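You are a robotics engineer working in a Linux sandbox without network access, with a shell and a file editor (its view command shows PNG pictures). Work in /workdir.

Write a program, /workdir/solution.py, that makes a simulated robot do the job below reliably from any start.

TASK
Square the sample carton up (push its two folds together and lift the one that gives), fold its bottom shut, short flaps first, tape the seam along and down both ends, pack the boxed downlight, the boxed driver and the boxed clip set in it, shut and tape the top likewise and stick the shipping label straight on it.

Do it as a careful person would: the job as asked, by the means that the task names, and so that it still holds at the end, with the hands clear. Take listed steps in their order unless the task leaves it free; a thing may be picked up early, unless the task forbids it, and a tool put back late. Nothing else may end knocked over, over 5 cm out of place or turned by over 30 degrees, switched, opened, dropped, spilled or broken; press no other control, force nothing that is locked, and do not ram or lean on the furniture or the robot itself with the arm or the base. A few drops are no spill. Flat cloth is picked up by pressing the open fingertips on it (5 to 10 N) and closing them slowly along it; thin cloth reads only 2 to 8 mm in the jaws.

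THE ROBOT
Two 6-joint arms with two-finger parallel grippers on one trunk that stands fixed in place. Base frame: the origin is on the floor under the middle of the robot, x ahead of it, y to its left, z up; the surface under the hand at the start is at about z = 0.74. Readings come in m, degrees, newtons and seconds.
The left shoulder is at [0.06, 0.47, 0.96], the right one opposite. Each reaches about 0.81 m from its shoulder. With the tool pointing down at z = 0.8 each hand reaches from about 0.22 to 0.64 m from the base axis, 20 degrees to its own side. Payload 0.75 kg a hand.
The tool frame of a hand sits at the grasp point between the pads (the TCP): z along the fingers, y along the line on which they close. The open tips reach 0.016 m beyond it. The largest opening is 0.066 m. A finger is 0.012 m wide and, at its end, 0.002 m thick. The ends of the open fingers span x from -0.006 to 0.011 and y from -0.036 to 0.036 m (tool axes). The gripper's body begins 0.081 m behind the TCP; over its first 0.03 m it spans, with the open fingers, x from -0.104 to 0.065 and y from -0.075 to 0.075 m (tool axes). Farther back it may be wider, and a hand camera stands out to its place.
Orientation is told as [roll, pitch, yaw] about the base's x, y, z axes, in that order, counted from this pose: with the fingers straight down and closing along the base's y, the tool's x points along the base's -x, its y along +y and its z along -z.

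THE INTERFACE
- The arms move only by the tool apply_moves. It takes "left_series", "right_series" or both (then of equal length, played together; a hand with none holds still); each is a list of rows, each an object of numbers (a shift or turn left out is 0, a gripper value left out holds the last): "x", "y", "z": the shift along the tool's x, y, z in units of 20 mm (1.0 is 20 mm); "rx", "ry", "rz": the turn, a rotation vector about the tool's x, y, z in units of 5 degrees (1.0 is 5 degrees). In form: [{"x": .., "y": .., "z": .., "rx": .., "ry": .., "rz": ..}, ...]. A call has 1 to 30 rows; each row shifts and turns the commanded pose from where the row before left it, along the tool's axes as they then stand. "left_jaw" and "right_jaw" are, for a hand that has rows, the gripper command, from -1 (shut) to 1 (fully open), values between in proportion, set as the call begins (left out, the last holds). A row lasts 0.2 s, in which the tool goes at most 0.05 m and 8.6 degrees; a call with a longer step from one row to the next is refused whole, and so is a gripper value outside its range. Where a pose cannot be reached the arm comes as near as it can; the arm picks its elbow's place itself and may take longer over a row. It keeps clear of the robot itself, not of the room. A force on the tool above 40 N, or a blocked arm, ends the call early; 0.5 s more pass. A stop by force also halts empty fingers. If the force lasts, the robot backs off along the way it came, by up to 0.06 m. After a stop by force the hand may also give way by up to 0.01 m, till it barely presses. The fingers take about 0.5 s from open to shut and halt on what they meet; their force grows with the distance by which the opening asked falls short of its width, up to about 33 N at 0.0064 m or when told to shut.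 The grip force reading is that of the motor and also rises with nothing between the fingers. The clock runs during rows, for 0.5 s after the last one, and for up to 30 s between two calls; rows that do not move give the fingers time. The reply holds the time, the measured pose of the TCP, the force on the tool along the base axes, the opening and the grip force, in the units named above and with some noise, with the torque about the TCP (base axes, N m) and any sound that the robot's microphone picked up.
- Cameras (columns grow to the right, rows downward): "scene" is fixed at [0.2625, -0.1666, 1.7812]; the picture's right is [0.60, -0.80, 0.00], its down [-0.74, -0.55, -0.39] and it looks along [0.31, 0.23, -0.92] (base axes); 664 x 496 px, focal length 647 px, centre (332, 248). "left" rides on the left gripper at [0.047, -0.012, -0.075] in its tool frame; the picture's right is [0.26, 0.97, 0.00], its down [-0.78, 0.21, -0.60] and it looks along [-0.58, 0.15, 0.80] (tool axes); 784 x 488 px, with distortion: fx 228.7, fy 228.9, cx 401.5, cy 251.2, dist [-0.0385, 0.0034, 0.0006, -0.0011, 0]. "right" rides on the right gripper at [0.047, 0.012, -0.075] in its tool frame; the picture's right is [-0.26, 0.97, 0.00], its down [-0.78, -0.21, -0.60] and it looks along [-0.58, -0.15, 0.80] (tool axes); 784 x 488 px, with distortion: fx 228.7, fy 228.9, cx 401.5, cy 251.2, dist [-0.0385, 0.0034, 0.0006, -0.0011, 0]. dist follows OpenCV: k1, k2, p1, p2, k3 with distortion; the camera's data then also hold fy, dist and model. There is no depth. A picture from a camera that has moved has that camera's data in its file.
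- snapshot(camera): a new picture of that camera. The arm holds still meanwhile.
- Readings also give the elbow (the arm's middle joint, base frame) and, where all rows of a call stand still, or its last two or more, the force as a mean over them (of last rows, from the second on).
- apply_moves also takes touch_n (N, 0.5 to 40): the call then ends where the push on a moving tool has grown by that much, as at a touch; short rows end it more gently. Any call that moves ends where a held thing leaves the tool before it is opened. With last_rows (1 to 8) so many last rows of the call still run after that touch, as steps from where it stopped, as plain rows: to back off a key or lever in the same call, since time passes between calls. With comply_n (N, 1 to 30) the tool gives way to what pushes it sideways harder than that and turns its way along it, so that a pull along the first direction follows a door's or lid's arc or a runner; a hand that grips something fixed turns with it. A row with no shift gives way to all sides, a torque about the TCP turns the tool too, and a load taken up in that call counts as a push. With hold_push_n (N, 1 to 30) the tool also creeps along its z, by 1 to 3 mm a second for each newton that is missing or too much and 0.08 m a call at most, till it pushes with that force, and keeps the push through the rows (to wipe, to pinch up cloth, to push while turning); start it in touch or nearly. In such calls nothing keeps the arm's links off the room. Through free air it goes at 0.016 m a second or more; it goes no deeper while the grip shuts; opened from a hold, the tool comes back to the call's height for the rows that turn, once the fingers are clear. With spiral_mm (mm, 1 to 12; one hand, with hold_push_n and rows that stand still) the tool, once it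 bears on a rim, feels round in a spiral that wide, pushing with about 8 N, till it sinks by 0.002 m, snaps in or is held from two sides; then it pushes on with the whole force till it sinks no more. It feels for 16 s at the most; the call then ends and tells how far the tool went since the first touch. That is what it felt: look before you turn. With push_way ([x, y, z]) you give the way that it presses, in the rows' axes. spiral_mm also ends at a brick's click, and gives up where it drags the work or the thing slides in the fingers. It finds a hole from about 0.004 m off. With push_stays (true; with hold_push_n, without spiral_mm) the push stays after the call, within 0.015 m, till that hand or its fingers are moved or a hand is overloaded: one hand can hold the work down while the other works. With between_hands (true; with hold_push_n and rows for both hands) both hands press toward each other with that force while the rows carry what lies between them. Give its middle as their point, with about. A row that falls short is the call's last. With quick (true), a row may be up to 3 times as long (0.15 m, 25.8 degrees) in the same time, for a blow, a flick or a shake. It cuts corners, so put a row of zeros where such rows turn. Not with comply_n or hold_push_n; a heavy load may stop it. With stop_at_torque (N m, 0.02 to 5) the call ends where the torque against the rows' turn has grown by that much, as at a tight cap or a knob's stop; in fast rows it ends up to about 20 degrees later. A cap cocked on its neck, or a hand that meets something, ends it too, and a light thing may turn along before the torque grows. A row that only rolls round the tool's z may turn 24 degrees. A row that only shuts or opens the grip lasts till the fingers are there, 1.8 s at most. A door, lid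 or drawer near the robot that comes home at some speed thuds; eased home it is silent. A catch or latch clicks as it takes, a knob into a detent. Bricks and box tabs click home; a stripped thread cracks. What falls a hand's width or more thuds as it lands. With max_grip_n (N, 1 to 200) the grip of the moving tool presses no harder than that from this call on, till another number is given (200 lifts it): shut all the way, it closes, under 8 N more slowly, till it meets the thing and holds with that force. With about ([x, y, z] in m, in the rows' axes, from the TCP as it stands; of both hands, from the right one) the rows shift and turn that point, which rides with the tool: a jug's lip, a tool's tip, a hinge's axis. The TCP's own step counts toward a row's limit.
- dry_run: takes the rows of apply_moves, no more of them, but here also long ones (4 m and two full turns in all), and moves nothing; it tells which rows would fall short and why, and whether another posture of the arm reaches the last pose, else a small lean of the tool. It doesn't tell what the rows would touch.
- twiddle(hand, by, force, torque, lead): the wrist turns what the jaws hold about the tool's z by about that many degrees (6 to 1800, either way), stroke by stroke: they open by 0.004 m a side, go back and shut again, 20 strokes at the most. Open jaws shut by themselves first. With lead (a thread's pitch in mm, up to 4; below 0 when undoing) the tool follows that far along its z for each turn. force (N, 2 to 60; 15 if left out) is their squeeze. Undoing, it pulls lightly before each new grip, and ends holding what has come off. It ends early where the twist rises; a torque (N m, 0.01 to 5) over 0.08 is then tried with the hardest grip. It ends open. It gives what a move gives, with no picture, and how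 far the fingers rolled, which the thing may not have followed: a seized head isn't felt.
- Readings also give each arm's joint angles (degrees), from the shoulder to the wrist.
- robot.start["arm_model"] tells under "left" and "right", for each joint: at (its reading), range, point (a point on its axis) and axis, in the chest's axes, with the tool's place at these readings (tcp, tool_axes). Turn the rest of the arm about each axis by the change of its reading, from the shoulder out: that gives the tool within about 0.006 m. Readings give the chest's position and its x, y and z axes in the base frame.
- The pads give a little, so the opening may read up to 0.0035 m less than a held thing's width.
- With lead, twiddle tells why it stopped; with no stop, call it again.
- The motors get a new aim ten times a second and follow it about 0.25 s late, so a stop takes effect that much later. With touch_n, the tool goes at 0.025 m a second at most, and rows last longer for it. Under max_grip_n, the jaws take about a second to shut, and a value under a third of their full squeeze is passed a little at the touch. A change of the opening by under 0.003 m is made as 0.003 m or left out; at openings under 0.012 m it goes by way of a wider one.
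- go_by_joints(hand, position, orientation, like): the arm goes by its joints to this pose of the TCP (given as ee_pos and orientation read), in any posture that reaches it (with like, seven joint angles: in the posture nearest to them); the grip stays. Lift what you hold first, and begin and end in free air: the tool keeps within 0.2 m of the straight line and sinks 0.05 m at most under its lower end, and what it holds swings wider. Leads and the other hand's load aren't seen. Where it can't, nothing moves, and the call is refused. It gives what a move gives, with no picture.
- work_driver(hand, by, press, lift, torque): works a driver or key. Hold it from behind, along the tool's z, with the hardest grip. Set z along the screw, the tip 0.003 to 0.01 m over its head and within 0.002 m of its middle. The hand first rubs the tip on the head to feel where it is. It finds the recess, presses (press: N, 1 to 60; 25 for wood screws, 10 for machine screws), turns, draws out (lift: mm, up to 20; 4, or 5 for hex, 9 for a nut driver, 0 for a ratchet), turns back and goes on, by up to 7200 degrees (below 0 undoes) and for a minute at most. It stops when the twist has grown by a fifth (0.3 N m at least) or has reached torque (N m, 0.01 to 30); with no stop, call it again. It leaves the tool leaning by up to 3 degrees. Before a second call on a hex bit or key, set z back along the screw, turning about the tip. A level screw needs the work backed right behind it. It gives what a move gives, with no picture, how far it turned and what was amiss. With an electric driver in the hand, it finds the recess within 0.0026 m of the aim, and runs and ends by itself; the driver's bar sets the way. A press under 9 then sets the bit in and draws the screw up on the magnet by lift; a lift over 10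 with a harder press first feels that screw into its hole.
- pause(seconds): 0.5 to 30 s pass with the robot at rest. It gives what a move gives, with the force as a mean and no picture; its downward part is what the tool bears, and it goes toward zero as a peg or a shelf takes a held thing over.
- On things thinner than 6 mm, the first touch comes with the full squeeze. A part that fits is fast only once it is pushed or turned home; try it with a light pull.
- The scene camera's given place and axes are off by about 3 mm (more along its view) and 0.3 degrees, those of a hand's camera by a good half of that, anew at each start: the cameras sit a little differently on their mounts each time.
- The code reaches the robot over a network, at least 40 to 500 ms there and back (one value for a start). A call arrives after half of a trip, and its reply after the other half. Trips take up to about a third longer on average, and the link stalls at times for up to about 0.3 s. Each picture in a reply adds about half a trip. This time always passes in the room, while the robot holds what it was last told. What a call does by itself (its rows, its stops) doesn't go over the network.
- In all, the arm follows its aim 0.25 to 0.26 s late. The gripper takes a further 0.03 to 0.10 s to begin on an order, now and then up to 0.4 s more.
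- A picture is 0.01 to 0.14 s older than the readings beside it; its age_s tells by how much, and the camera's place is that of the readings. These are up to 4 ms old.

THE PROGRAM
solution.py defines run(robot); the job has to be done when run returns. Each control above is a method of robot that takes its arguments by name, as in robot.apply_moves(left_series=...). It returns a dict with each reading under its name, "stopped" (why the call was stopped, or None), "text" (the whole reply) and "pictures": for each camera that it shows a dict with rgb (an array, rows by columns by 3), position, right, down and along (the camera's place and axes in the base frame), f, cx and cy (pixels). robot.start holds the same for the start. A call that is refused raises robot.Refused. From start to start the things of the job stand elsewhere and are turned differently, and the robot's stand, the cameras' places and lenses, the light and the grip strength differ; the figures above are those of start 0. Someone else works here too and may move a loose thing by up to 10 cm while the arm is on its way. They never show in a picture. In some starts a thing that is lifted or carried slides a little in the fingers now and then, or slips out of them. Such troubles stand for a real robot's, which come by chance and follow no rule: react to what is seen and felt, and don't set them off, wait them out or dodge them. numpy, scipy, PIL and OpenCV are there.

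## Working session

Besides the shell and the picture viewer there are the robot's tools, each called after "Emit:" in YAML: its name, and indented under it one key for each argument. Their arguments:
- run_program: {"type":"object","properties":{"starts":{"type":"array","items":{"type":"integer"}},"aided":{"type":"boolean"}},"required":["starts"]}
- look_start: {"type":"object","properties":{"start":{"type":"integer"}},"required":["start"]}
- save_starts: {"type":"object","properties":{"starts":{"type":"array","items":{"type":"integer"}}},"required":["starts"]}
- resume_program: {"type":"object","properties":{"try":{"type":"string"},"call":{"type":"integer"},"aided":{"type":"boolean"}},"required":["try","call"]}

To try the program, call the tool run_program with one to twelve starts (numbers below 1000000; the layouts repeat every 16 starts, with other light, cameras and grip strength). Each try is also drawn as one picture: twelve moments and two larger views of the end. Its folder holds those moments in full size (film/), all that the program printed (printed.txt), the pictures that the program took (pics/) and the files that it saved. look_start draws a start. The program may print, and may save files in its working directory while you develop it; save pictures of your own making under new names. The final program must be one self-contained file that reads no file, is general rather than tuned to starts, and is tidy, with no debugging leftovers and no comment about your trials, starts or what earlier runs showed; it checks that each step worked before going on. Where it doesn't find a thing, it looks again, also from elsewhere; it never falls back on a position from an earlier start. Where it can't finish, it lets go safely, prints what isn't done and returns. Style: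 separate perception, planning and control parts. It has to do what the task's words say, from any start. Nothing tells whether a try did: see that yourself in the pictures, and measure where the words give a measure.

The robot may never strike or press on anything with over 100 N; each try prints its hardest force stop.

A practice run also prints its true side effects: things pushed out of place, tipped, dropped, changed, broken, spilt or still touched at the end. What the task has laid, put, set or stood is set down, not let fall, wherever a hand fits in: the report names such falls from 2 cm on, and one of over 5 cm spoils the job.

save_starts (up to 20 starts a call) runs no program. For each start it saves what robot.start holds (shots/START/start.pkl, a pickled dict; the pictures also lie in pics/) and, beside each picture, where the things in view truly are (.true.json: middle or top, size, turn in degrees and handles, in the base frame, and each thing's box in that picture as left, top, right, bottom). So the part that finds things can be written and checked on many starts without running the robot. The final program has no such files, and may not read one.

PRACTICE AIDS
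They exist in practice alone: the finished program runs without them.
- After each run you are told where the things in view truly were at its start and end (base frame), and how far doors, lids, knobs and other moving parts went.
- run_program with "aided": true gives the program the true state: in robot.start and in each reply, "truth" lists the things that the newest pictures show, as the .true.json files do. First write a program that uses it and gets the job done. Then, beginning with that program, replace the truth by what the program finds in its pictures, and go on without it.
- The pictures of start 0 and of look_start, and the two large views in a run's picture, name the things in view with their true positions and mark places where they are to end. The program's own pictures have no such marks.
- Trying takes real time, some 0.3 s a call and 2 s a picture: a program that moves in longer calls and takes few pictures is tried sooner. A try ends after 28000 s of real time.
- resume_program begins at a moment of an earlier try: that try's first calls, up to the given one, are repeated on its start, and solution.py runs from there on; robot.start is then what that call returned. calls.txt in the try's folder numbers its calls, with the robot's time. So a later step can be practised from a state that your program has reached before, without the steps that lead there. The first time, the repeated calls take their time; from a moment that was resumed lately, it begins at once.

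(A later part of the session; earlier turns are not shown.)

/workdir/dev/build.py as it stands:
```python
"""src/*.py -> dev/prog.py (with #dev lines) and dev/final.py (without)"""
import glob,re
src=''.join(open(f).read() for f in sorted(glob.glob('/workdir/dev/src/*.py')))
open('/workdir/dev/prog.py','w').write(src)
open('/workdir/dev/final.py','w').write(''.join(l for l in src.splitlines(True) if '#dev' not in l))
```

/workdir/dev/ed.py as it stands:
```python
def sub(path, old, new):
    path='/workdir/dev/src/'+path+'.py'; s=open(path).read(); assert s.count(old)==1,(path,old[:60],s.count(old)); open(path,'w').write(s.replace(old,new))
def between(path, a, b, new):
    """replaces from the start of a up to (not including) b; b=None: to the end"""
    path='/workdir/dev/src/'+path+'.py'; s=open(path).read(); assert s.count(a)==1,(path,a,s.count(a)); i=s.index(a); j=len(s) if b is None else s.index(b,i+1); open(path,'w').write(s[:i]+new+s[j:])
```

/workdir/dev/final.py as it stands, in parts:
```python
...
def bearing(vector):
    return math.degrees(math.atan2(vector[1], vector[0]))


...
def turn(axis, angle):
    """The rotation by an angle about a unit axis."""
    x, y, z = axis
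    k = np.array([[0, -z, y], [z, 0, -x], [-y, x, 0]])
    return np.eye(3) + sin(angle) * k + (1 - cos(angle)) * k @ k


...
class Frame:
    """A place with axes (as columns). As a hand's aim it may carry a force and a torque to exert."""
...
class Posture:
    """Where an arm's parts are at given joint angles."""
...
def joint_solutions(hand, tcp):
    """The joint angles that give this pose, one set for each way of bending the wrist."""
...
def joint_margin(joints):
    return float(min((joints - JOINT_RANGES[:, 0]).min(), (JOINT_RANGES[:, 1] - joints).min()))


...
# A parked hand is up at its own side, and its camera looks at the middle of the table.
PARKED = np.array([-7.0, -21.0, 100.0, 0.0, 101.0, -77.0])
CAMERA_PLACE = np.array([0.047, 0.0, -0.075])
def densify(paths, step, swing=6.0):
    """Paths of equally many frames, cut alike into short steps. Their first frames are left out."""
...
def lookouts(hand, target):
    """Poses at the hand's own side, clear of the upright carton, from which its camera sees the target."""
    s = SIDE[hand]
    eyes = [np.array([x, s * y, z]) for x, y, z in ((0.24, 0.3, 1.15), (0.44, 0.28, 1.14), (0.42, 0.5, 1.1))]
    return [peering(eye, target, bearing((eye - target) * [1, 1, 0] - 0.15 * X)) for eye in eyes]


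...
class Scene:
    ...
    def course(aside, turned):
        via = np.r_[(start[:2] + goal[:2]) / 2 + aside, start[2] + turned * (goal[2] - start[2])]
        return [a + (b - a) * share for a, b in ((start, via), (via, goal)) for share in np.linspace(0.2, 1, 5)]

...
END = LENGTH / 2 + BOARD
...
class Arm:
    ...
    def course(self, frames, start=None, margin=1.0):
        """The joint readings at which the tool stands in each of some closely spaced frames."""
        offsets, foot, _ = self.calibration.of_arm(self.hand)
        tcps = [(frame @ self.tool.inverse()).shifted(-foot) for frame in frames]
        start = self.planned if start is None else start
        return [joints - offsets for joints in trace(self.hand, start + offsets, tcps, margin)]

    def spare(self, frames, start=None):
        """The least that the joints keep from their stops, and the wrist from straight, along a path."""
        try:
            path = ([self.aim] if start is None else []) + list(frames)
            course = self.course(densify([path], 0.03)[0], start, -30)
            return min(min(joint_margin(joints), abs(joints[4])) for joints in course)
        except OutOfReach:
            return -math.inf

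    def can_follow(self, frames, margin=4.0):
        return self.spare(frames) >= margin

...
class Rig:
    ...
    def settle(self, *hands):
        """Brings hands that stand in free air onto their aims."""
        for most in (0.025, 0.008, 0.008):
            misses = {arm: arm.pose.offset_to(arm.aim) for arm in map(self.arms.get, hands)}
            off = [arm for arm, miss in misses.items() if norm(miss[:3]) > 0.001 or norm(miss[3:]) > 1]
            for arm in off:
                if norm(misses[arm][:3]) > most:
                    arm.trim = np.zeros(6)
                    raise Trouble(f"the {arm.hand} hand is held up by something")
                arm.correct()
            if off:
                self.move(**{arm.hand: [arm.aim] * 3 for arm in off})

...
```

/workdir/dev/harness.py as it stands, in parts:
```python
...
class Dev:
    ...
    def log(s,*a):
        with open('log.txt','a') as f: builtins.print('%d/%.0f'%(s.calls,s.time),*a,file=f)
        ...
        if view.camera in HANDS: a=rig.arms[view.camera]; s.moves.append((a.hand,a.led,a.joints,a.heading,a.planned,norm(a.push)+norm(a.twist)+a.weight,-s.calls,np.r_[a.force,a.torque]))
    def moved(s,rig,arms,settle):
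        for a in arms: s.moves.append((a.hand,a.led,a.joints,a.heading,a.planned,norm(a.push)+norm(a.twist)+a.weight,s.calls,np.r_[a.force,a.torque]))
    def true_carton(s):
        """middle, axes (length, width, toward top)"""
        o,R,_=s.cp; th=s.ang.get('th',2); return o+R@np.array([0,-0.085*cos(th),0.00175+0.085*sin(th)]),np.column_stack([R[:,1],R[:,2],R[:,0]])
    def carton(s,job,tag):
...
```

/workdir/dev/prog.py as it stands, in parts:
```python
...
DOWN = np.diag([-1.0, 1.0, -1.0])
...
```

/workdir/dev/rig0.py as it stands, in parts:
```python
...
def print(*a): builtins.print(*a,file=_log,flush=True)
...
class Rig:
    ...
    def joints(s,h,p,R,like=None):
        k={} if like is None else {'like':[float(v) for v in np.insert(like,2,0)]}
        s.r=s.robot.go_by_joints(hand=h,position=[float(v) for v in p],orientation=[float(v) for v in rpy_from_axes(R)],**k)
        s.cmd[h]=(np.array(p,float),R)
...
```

View /workdir/runs/090_start5/film.png

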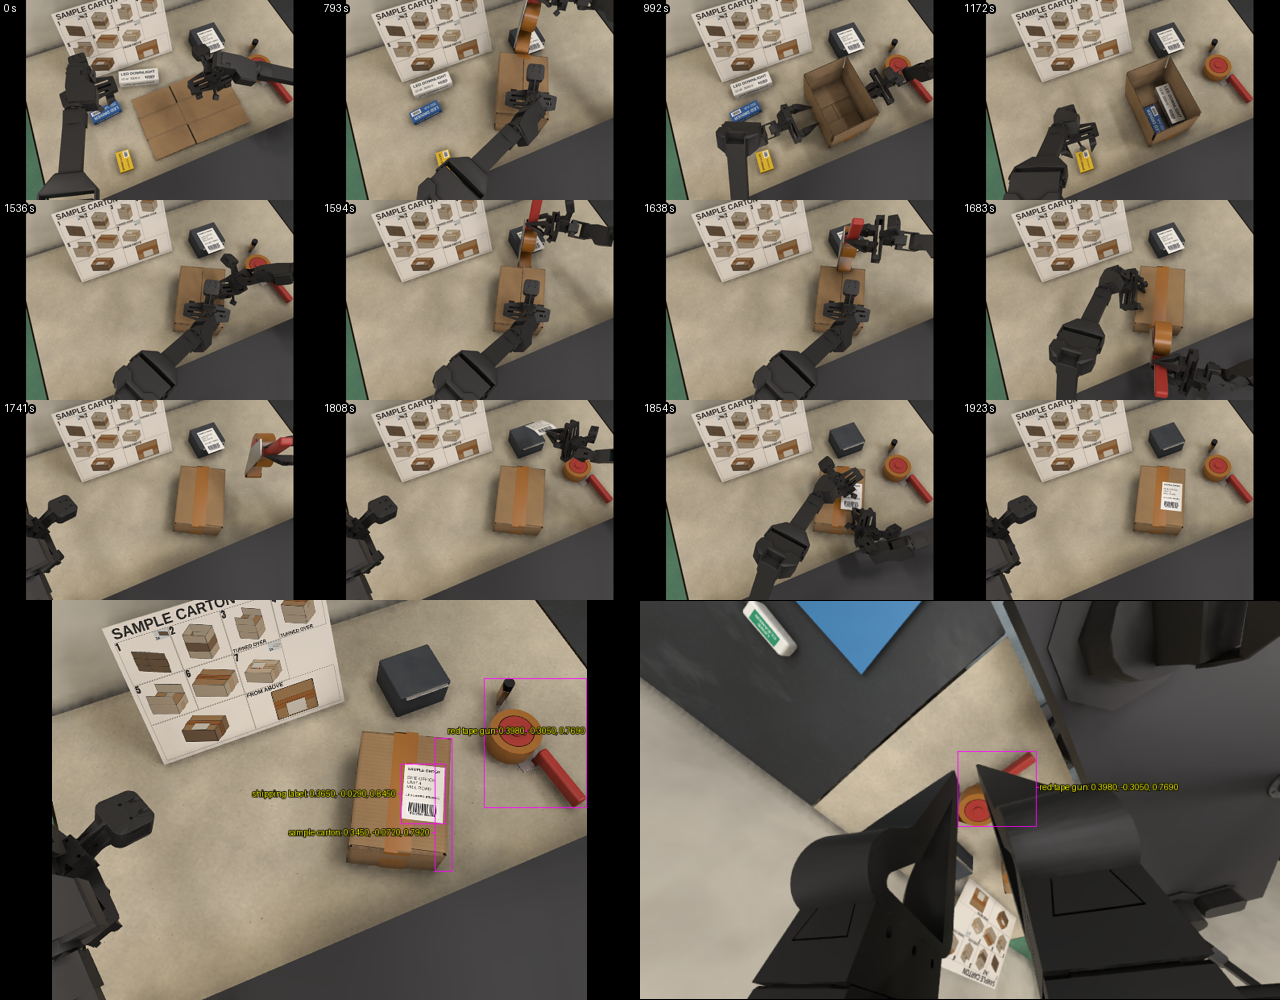

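```bash
cd /workdir; cat > /tmp/a.py <<'EOF'
from off import *
w=Posture('left',[-25,-21,100,0,101,0]).wrist; ax=turn(X,-40)@turn(Y,-6)@DOWN
t=Frame(w+0.2*ax[:,2],ax); print(w*1000,t.origin*1000,ax[:,2]*100,joint_solutions('left',t))
EOF
./py /tmp/a.py
```

```text
[ 279.8  572.5 1318.6] [ 300.7  444.6 1166.3] [ 10.5 -63.9 -76.2] [array([-25. , -21. , 100. ,  41.1, 108.5, -11.9]), array([ -25. ,  -21. ,  100. , -138.9, -108.5,  168.1])]
```

```bash
cd /workdir; cat > /tmp/e.py <<'EOF'
from ed import *
sub('40_planning','[-7.0, -21.0, 100.0, 0.0, 101.0, -77.0]','[-25.0, -21.0, 100.0, 41.0, 108.0, -12.0]')
sub('50_control','(0.025, 0.008, 0.008)','(0.025, 0.012, 0.012)')
sub('40_planning','bearing((eye - target) * [1, 1, 0] - 0.15 * X))','bearing((eye - target) * [1, 0.5, 0] - 0.2 * X))')
s=open('/workdir/dev/harness.py').read()
s=s.replace("    def moved(s,rig,arms,settle):\n","    def moved(s,rig,arms,settle):\n        for a in arms:\n            if a.load and abs(a.opening-getattr(a,'was',a.opening))>0.005: s.log('   OPENING',a.hand,a.load,'%.1f -> %.1f'%(a.was*1000,a.opening*1000))\n            a.was=a.opening if a.load else 0; a.load or a.__dict__.pop('was')\n")
open('/workdir/dev/harness.py','w').write(s)
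EOF
./py /tmp/e.py; python3 dev/build.py; (./py dev/dry.py 0,1,2,3,4,5,6,7 > /tmp/d1.txt 2>&1 &  ./py dev/dry.py 8,9,10,11,12,13,14,15 > /tmp/d2.txt 2>&1; wait); cat /tmp/d1.txt /tmp/d2.txt | grep -E "FAIL|Error|File" | cut -c1-330;  cat /tmp/d1.txt /tmp/d2.txt | grep -oE "[a-zA-Z]+( [a-z]+)* -?[0-9]+ \([a-z_]+" | awk '{k=$0; sub(/ -?[0-9]+ /," ",k); v=$(NF-1); if(!(k in m)||v<m[k])m[k]=v; n[k]++} END{for(k in m)print k")",m[k],"x"n[k]}' | sort | tr '\n' ';'
```

```text
    FAIL laying the label on: the right arm's joints cannot follow at [ 0.5  -0.3   1.02]: [ 23.  -5. 125.  46.  -7.  40.] ['lay_label:29', 'lay_label:2693', 'take_label:2678'] ['   label grip LabelGrip(pitch=16, skew=0) 1.8366190446734518']
G fixt (tape_seam) 2 x14;G left (tape_top) 10 x32;hands (dab) 9 x15;hands (fold_short_flaps) 2 x32;hands (press) 4 x32;l carton (put_in) -2 x48;l downlight (overbend) 6 x2;l downlight (tumble) 5 x1;l fixt (bend_far_flap) 8 x14;l fixt (pick_box) 5 x4;l joint (pick_box) 4 x1;l joint (press_label) 4 x1;l joint (put_in) 1 x1;l joint (set_down) 4 x1;r carton (lay_label) -1 x15;r fixt (lay_label) 8 x6;r joint (pick_box) 3 x1;r sing (tape_top) 5 x3;
```

```bash
cd /workdir; cat > /tmp/e.py <<'EOF'
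from ed import *
sub('50_control','''            course = self.course(densify([path], 0.03)[0], start, -30)
            return min(min(joint_margin(joints), abs(joints[4])) for joints in course)
        except OutOfReach:
            return -math.inf
''','''            course = self.course(densify([path], 0.03)[0], start, -30)
        except OutOfReach:
            return -math.inf
        if np.abs(np.diff(course, axis=0)).max(initial=0) > 30:
            return 0.0
        return min(min(joint_margin(joints), abs(joints[4])) for joints in course)
''')
EOF
./py /tmp/e.py; python3 dev/build.py; cat > dev/dryall.sh <<'EOF'
#!/bin/bash
cd /workdir; (./py dev/dry.py 0,1,2,3,4,5,6,7 > /tmp/d1.txt 2>&1 &  ./py dev/dry.py 8,9,10,11,12,13,14,15 > /tmp/d2.txt 2>&1; wait); cat /tmp/d1.txt /tmp/d2.txt | grep -E "FAIL|Error|File" | cut -c1-330;  cat /tmp/d1.txt /tmp/d2.txt | grep -oE "[a-zA-Z]+( [a-z]+)* -?[0-9]+ \([a-z_]+" | awk '{k=$0; sub(/ -?[0-9]+ /," ",k); v=$(NF-1); if(!(k in m)||v<m[k])m[k]=v; n[k]++} END{for(k in m)print k")",m[k],"x"n[k]}' | sort | tr '\n' ';'
EOF
chmod +x dev/dryall.sh; dev/dryall.sh
```

```text
    FAIL shutting and taping the top: no posture of the left arm suits the path from [0.42 0.04 1.02] ['seal:2493', 'fold_long_flaps:2469', 'come_to_flap:2457'] ['   postures [(0.0, array([40.24, 11.33, 97.73, 53.88, 33.39, -9.33])), (-inf, array([  40.24,   11.33,   97.73, -126.12,  -33.39,  170.67]))]']
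    FAIL shutting and taping the top: no posture of the left arm suits the path from [0.38 0.04 1.02] ['seal:2493', 'fold_long_flaps:2469', 'come_to_flap:2457'] ['   postures [(0.0, array([ 43.59,   7.12, 103.53,  54.1 ,  29.89,  -8.25])), (-inf, array([  43.59,    7.12,  103.53, -125.9 ,  -29.89,  171.75]))]']
    FAIL shutting and taping the top: no posture of the left arm suits the path from [0.38 0.04 1.02] ['seal:2493', 'fold_long_flaps:2469', 'come_to_flap:2457'] ['   postures [(0.0, array([ 43.59,   7.12, 103.53,  54.1 ,  29.89,  -8.25])), (-inf, array([  43.59,    7.12,  103.53, -125.9 ,  -29.89,  171.75]))]']
    FAIL shutting and taping the top: no posture of the left arm suits the path from [0.38 0.04 1.02] ['seal:2493', 'fold_long_flaps:2469', 'come_to_flap:2457'] ['   postures [(0.0, array([ 43.59,   7.12, 103.53,  54.1 ,  29.89,  -8.25])), (-inf, array([  43.59,    7.12,  103.53, -125.9 ,  -29.89,  171.75]))]']
    FAIL shutting and taping the top: no posture of the left arm suits the path from [0.38 0.04 1.02] ['seal:2493', 'fold_long_flaps:2469', 'come_to_flap:2457'] ['   postures [(0.0, array([ 43.59,   7.12, 103.53,  54.1 ,  29.89,  -8.25])), (-inf, array([  43.59,    7.12,  103.53, -125.9 ,  -29.89,  171.75]))]']
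    FAIL shutting and taping the top: no posture of the left arm suits the path from [0.38 0.09 1.02] ['seal:2493', 'fold_long_flaps:2469', 'come_to_flap:2457'] ['   postures [(0.0, array([ 37.43,   1.3 , 111.05,  59.21,  33.77, -16.92])), (-inf, array([  37.43,    1.3 ,  111.05, -120.79,  -33.77,  163.08]))]']
    FAIL shutting and taping the top: no posture of the left arm suits the path from [0.38 0.04 1.02] ['seal:2493', 'fold_long_flaps:2469', 'come_to_flap:2457'] ['   postures [(0.0, array([ 43.59,   7.12, 103.53,  54.1 ,  29.89,  -8.25])), (-inf, array([  43.59,    7.12,  103.53, -125.9 ,  -29.89,  171.75]))]']
    FAIL shutting and taping the top: no posture of the left arm suits the path from [0.38 0.04 1.02] ['seal:2493', 'fold_long_flaps:2469', 'come_to_flap:2457'] ['   postures [(0.0, array([ 43.59,   7.12, 103.53,  54.1 ,  29.89,  -8.25])), (-inf, array([  43.59,    7.12,  103.53, -125.9 ,  -29.89,  171.75]))]']
    FAIL shutting and taping the top: no posture of the left arm suits the path from [0.38 0.04 1.02] ['seal:2493', 'fold_long_flaps:2469', 'come_to_flap:2457'] ['   postures [(0.0, array([ 43.59,   7.12, 103.53,  54.1 ,  29.89,  -8.25])), (-inf, array([  43.59,    7.12,  103.53, -125.9 ,  -29.89,  171.75]))]']
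    FAIL shutting and taping the top: no posture of the left arm suits the path from [0.38 0.04 1.02] ['seal:2493', 'fold_long_flaps:2469', 'come_to_flap:2457'] ['   postures [(0.0, array([ 43.59,   7.12, 103.53,  54.1 ,  29.89,  -8.25])), (-inf, array([  43.59,    7.12,  103.53, -125.9 ,  -29.89,  171.75]))]']
    FAIL shutting and taping the top: no posture of the left arm suits the path from [0.38 0.04 1.02] ['seal:2493', 'fold_long_flaps:2469', 'come_to_flap:2457'] ['   postures [(0.0, array([ 43.59,   7.12, 103.53,  54.1 ,  29.89,  -8.25])), (-inf, array([  43.59,    7.12,  103.53, -125.9 ,  -29.89,  171.75]))]']
    FAIL shutting and taping the top: no posture of the left arm suits the path from [0.38 0.04 1.02] ['seal:2493', 'fold_long_flaps:2469', 'come_to_flap:2457'] ['   postures [(0.0, array([ 43.59,   7.12, 103.53,  54.1 ,  29.89,  -8.25])), (-inf, array([  43.59,    7.12,  103.53, -125.9 ,  -29.89,  171.75]))]']
    FAIL shutting and taping the top: no posture of the left arm suits the path from [0.42 0.04 1.02] ['seal:2493', 'fold_long_flaps:2469', 'come_to_flap:2457'] ['   postures [(0.0, array([40.34, 11.45, 97.56, 53.77, 33.33, -9.15])), (-inf, array([  40.34,   11.45,   97.56, -126.23,  -33.33,  170.85]))]']
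    FAIL shutting and taping the top: no posture of the left arm suits the path from [0.38 0.04 1.02] ['seal:2493', 'fold_long_flaps:2469', 'come_to_flap:2457'] ['   postures [(0.0, array([ 43.59,   7.12, 103.53,  54.1 ,  29.89,  -8.25])), (-inf, array([  43.59,    7.12,  103.53, -125.9 ,  -29.89,  171.75]))]']
    FAIL shutting and taping the top: no posture of the left arm suits the path from [0.38 0.04 1.02] ['seal:2493', 'fold_long_flaps:2469', 'come_to_flap:2457'] ['   postures [(0.0, array([ 43.59,   7.12, 103.53,  54.1 ,  29.89,  -8.25])), (-inf, array([  43.59,    7.12,  103.53, -125.9 ,  -29.89,  171.75]))]']
    FAIL shutting and taping the top: no posture of the left arm suits the path from [0.38 0.04 1.02] ['seal:2493', 'fold_long_flaps:2469', 'come_to_flap:2457'] ['   postures [(0.0, array([ 43.59,   7.12, 103.53,  54.1 ,  29.89,  -8.25])), (-inf, array([  43.59,    7.12,  103.53, -125.9 ,  -29.89,  171.75]))]']
G left (tape_top) 10 x16;hands (bend_far_flap) 15 x16;hands (fold_short_flaps) 2 x32;hands (press) 4 x16;l carton (put_in) -2 x48;l downlight (overbend) 6 x2;l downlight (tumble) 5 x1;l fixt (bend_far_flap) 8 x14;l fixt (pick_box) 5 x4;l joint (pick_box) 4 x1;l joint (put_in) 1 x1;l joint (set_down) 4 x1;r joint (pick_box) 3 x1;r sing (tape_top) 5 x3;
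```

```bash
cd /workdir && ls && wc -l dev/src/* && cat dev/src/50_control.py
```

```text
dev
pics
py
runs
shots
show_true.py
solution.py
start0
   216 dev/src/10_geometry.py
   226 dev/src/20_shapes.py
   580 dev/src/30_perception.py
    71 dev/src/40_planning.py
   183 dev/src/42_plan_room.py
   133 dev/src/44_plan_carton.py
    81 dev/src/46_plan_flaps.py
    94 dev/src/47_plan_tape.py
    67 dev/src/48_plan_packing.py
    72 dev/src/49_plan_label.py
   255 dev/src/50_control.py
   769 dev/src/60_job.py
  2747 total


# ======================================================================================
# Control
# ======================================================================================

class Arm:
    """One arm: where it truly is, where it is meant to be, and the command that gets it there.

    The joints are springs with friction. A command therefore lies beyond the aim by what they give
    under the arm's weight, the load and the force to exert, plus a trim learnt in free air.
    """
    STIFFNESS = np.array([88.0, 250.0, 245.0, 58.0, 100.0, 35.0])
    STICTION = np.array([0.23, 0.49, 0.43, 0.11, 0.09, 0.22])
    SAG_AT_WRIST = np.array([0.0, 1.45, 1.25, 0.0, 0.0, 0.0])
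    SAG_AT_TCP = np.array([0.0, 0.65, 0.8, 2.4, 1.6, 0.0])

    def __init__(self, hand, calibration, reply):
        self.hand, self.calibration = hand, calibration
        self.trim, self.heading = np.zeros(6), np.zeros(6)
        self.note(reply)
        self.give_up_aim()
        self.unload()

    def unload(self):
        self.tool, self.load, self.weight, self.weight_centre = FINGERTIP, None, 0.0, ZERO

    def note(self, reply):
        """Takes in the readings. The pose is read more finely than the joints, and so refines them."""
        axes = Rotation.from_euler("xyz", reply[self.hand + "_orientation"], degrees=True).as_matrix() @ DOWN
        self.reading = Frame(reply[self.hand + "_ee_pos"], axes)
        joints = np.delete(reply[self.hand + "_joint angles"], 2)
        posture = Posture(self.hand, joints)
        miss = posture.tcp.offset_to(self.reading)
        scale = np.array([1e4] * 3 + [math.degrees(20)] * 3)
        slope = posture.jacobian(posture.tcp.origin) * scale[:, None] * math.radians(1)
        miss = np.r_[miss[:3], np.radians(miss[3:])] * scale
        self.joints = joints + np.linalg.solve(slope.T @ slope + np.eye(6) / 0.05 ** 2, slope.T @ miss)
        self.opening = reply[self.hand + "_opening"]
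        self.force = np.array(reply[self.hand + "_wrist_force"])
        self.torque = np.array(reply[self.hand + "_ft_torque"])

    def give_up_aim(self):
        self.command, self.planned, self.push, self.twist = self.reading, self.joints, ZERO, ZERO

    @property
    def parked(self):
        return norm(self.planned - PARKED) < 5

    @property
    def tcp(self):
        return self.calibration.true_tcp(self.hand, self.joints)

    @property
    def pose(self):
        return self.tcp @ self.tool

    @property
    def aim(self):
        return (self.calibration.true_tcp(self.hand, self.planned) @ self.tool).pushing(self.push, self.twist)

    def course(self, frames, start=None, margin=1.0):
        """The joint readings at which the tool stands in each of some closely spaced frames."""
        offsets, foot, _ = self.calibration.of_arm(self.hand)
        tcps = [(frame @ self.tool.inverse()).shifted(-foot) for frame in frames]
        start = self.planned if start is None else start
        return [joints - offsets for joints in trace(self.hand, start + offsets, tcps, margin)]

    def spare(self, frames, start=None):
        """The least that the joints keep from their stops, and the wrist from straight, along a path."""
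        try:
            path = ([self.aim] if start is None else []) + list(frames)
            course = self.course(densify([path], 0.03)[0], start, -30)
        except OutOfReach:
            return -math.inf
        if np.abs(np.diff(course, axis=0)).max(initial=0) > 30:
            return 0.0
        return min(min(joint_margin(joints), abs(joints[4])) for joints in course)

    def can_follow(self, frames, margin=4.0):
        return self.spare(frames) >= margin

    def postures(self, frame):
        """The joint readings that put the tool in a frame: with the wrist bent as usual, and flipped."""
        offsets, foot, _ = self.calibration.of_arm(self.hand)
        return [joints - offsets for joints in joint_solutions(self.hand, (frame @ self.tool.inverse()).shifted(-foot))]

    def best_spare(self, frames):
        return max((self.spare(frames[:1] + frames, joints) for joints in self.postures(frames[0])), default=-math.inf)

    def posture_for(self, frames):
        """The joint readings at the first frame from which the arm follows the rest with most to spare."""
        path = list(frames[:1]) + list(frames)
        options = [(self.spare(path, joints), joints) for joints in self.postures(path[0])]
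        spare, joints = max(options, key=lambda option: option[0], default=(0.0, None))
        DEV.log("   postures", options) if spare < 1 else None  #dev
        if spare < 1:
            raise OutOfReach(f"no posture of the {self.hand} arm suits the path from {np.round(path[0].origin, 2)}")
        return joints

    def springs(self, joints, push, twist):
        """By how much the joints give under the load and while the tool exerts a force and a torque."""
        posture = Posture(self.hand, joints + self.calibration.of_arm(self.hand)[0])
        torque = posture.jacobian((posture.tcp @ self.tool).origin).T @ np.r_[push, twist]
        torque += self.weight * posture.jacobian(posture.tcp.at(self.weight_centre))[2]
        return (np.degrees(torque / self.STIFFNESS) + self.SAG_AT_WRIST * posture.jacobian(posture.wrist)[2]
                + self.SAG_AT_TCP * posture.jacobian(posture.tcp.origin)[2])

    def lead(self, joints, push=ZERO, twist=ZERO):
        """Makes these joints the aim, and gives the joints to command for it."""
        sprung = joints + self.springs(joints, push, twist)
        step = sprung - self.planned - self.springs(self.planned, self.push, self.twist)
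        self.heading = np.where(np.abs(step) > 0.02, np.sign(step), self.heading)
        self.planned, self.push, self.twist = joints, push, twist
        led = sprung + self.STICTION * self.heading + self.trim
        self.led = np.clip(led, *JOINT_RANGES.T)  #dev
        return np.clip(led, *JOINT_RANGES.T)

    def correct(self):
        """Trims away what the arm now misses its aim by. For free air only."""
        miss = self.planned - self.joints
        self.trim = np.clip(self.trim + 0.9 * miss, -2.0, 2.0)
        self.heading = np.where(np.abs(miss) > 0.03, np.sign(miss), self.heading)

    def row(self, command):
        change = Frame().offset_to(self.command.inverse() @ command)
        self.command = command
        return dict(zip(("x", "y", "z", "rx", "ry", "rz"), map(float, change / ([0.02] * 3 + [5.0] * 3))))


class Rig:
    """Both arms and the cameras. All moves are given as true frames of the hands' tools."""
    ROW_TIME, MOST_ROWS = 0.2, 30

    def __init__(self, robot):
        self.robot, self.calibration = robot, Calibration()
        self.arms = {hand: Arm(hand, self.calibration, robot.start) for hand in HANDS}
        self.left, self.right = self.arms.values()
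        self.heard, self.at_rest = [], True

    def call(self, name, **arguments):
        try:
            reply = getattr(self.robot, name)(**arguments)
        except self.robot.Refused as refusal:
            raise OutOfReach(str(refusal)) from refusal
        for arm in self.arms.values():
            arm.note(reply)
        self.at_rest = name == "pause"
        if reply.get("heard"):
            self.heard.append(str(reply["heard"]))
        return reply

    def times_heard(self, sound):
        return sum(heard.count(sound) for heard in self.heard)

    def look(self, camera):
        if not self.at_rest:
            self.wait(0.9)
        picture = self.robot.snapshot(camera=camera)["pictures"][camera]
        view = View(camera, picture, {hand: (arm.joints, arm.opening) for hand, arm in self.arms.items()})
        DEV.saw(self, view)  #dev
        return self.calibration.correct(view)

    def look_around(self, *hands):
        """Views from the scene camera, from the parked hands and from the named ones."""
        return [self.look(camera) for camera in ("scene",) + HANDS
                if camera not in HANDS or camera in hands or self.arms[camera].parked]

    def wait(self, seconds):
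        while seconds > 0:
            self.call("pause", seconds=min(seconds, 30))
            seconds -= 30

    def move(self, speed=0.15, settle=False, jaws=None, **paths):
        """Takes each named hand's tool through its frames, the hands in step. Jaws are given as openings."""
        arms = [self.arms[hand] for hand in paths]
        dense = densify([[arm.aim] + list(paths[arm.hand]) for arm in arms], speed * self.ROW_TIME)
        courses = [arm.course(frames) for arm, frames in zip(arms, dense)]
        commands = [[Posture(arm.hand, arm.lead(joints, frame.push, frame.twist)).tcp for joints, frame in zip(course, frames)]
                    for arm, course, frames in zip(arms, courses, dense)]
        self.play(arms, [rest + rest[-1:] * (3 if settle else 1) for rest in commands], jaws or {})
        DEV.moved(self, arms, settle)  #dev
        if settle:
            self.settle(*paths)

    def play(self, arms, commands, jaws):
        """Sends commanded poses as rows. It goes on where only something has slid off a hand that carries nothing."""
        while commands[0]:
            commands, done = densify([[arm.command] + rest for arm, rest in zip(arms, commands)], 0.048, 8.2), self.MOST_ROWS
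            series = {arm.hand + "_series": [arm.row(command) for command in rest[:done]] for arm, rest in zip(arms, commands)}
            series.update({hand + "_jaw": 2 * opening / WIDEST - 1 for hand, opening in jaws.items()})
            stop = self.call("apply_moves", **series)["stopped"]
            slid = stop and re.search(r"row (\d+) \((\w+) hand\): the held thing left", stop)
            if slid and not self.arms[slid[2]].load:
                done = int(slid[1]) - 1
                for arm in arms:
                    arm.command = arm.reading
            else:
                self.check(stop, arms)
            commands = [rest[done:] for rest in commands]

    def check(self, stop, arms):
        if stop:
            for arm in arms:
                arm.give_up_aim()
            raise Trouble(f"a move was stopped: {stop}")

    def settle(self, *hands):
        """Brings hands that stand in free air onto their aims."""
        for most in (0.025, 0.012, 0.012):
            misses = {arm: arm.pose.offset_to(arm.aim) for arm in map(self.arms.get, hands)}
            off = [arm for arm, miss in misses.items() if norm(miss[:3]) > 0.001 or norm(miss[3:]) > 1]
            for arm in off:
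                DEV.log("   SETTLE", arm.hand, most, misses[arm][:3] * 1000, arm.force) if norm(misses[arm][:3]) > 0.5 * most else None  #dev
                if norm(misses[arm][:3]) > most:
                    arm.trim = np.zeros(6)
                    raise Trouble(f"the {arm.hand} hand is held up by something")
                arm.correct()
            if off:
                self.move(**{arm.hand: [arm.aim] * 3 for arm in off})

    def press(self, way, **aims):
        """Brings tools up against surfaces with their aims' forces; gives how much farther that way each one lay."""
        farther = dict.fromkeys(aims, 0.0)
        for _ in range(2):
            self.move(**{hand: [aim.shifted(farther[hand] * way)] * 2 for hand, aim in aims.items()}, speed=0.02)
            farther = {hand: (self.arms[hand].pose.origin - aim.origin) @ way for hand, aim in aims.items()}
        return farther

    def swing(self, hand, joints):
        """Takes an arm to these joint readings by its joints, which may bend the wrist the other way.
        Where the robot finds no way there, it goes in stages."""
        try:
            self.go_by_joints(self.arms[hand], joints)
        except OutOfReach:
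            for stage in np.linspace(self.arms[hand].joints, joints, 4)[1:]:
                self.go_by_joints(self.arms[hand], stage)

    def go_by_joints(self, arm, joints):
        arm.trim = np.zeros(6)
        led = arm.lead(np.array(joints, float))
        command = Posture(arm.hand, led).tcp
        orientation = Rotation.from_matrix(command.axes @ DOWN).as_euler("xyz", degrees=True)
        try:
            reply = self.call("go_by_joints", hand=arm.hand, position=command.origin.tolist(),
                              orientation=orientation.tolist(), like=np.insert(led, 2, 0.0).tolist())
        except OutOfReach:
            arm.planned = arm.joints
            raise
        arm.command = command
        self.check(reply["stopped"], [arm])

    def grip(self, hand, opening):
        """Sets the jaws and waits for them."""
        self.call("apply_moves", **{hand + "_series": [{}] * 4, hand + "_jaw": 2 * opening / WIDEST - 1})
```

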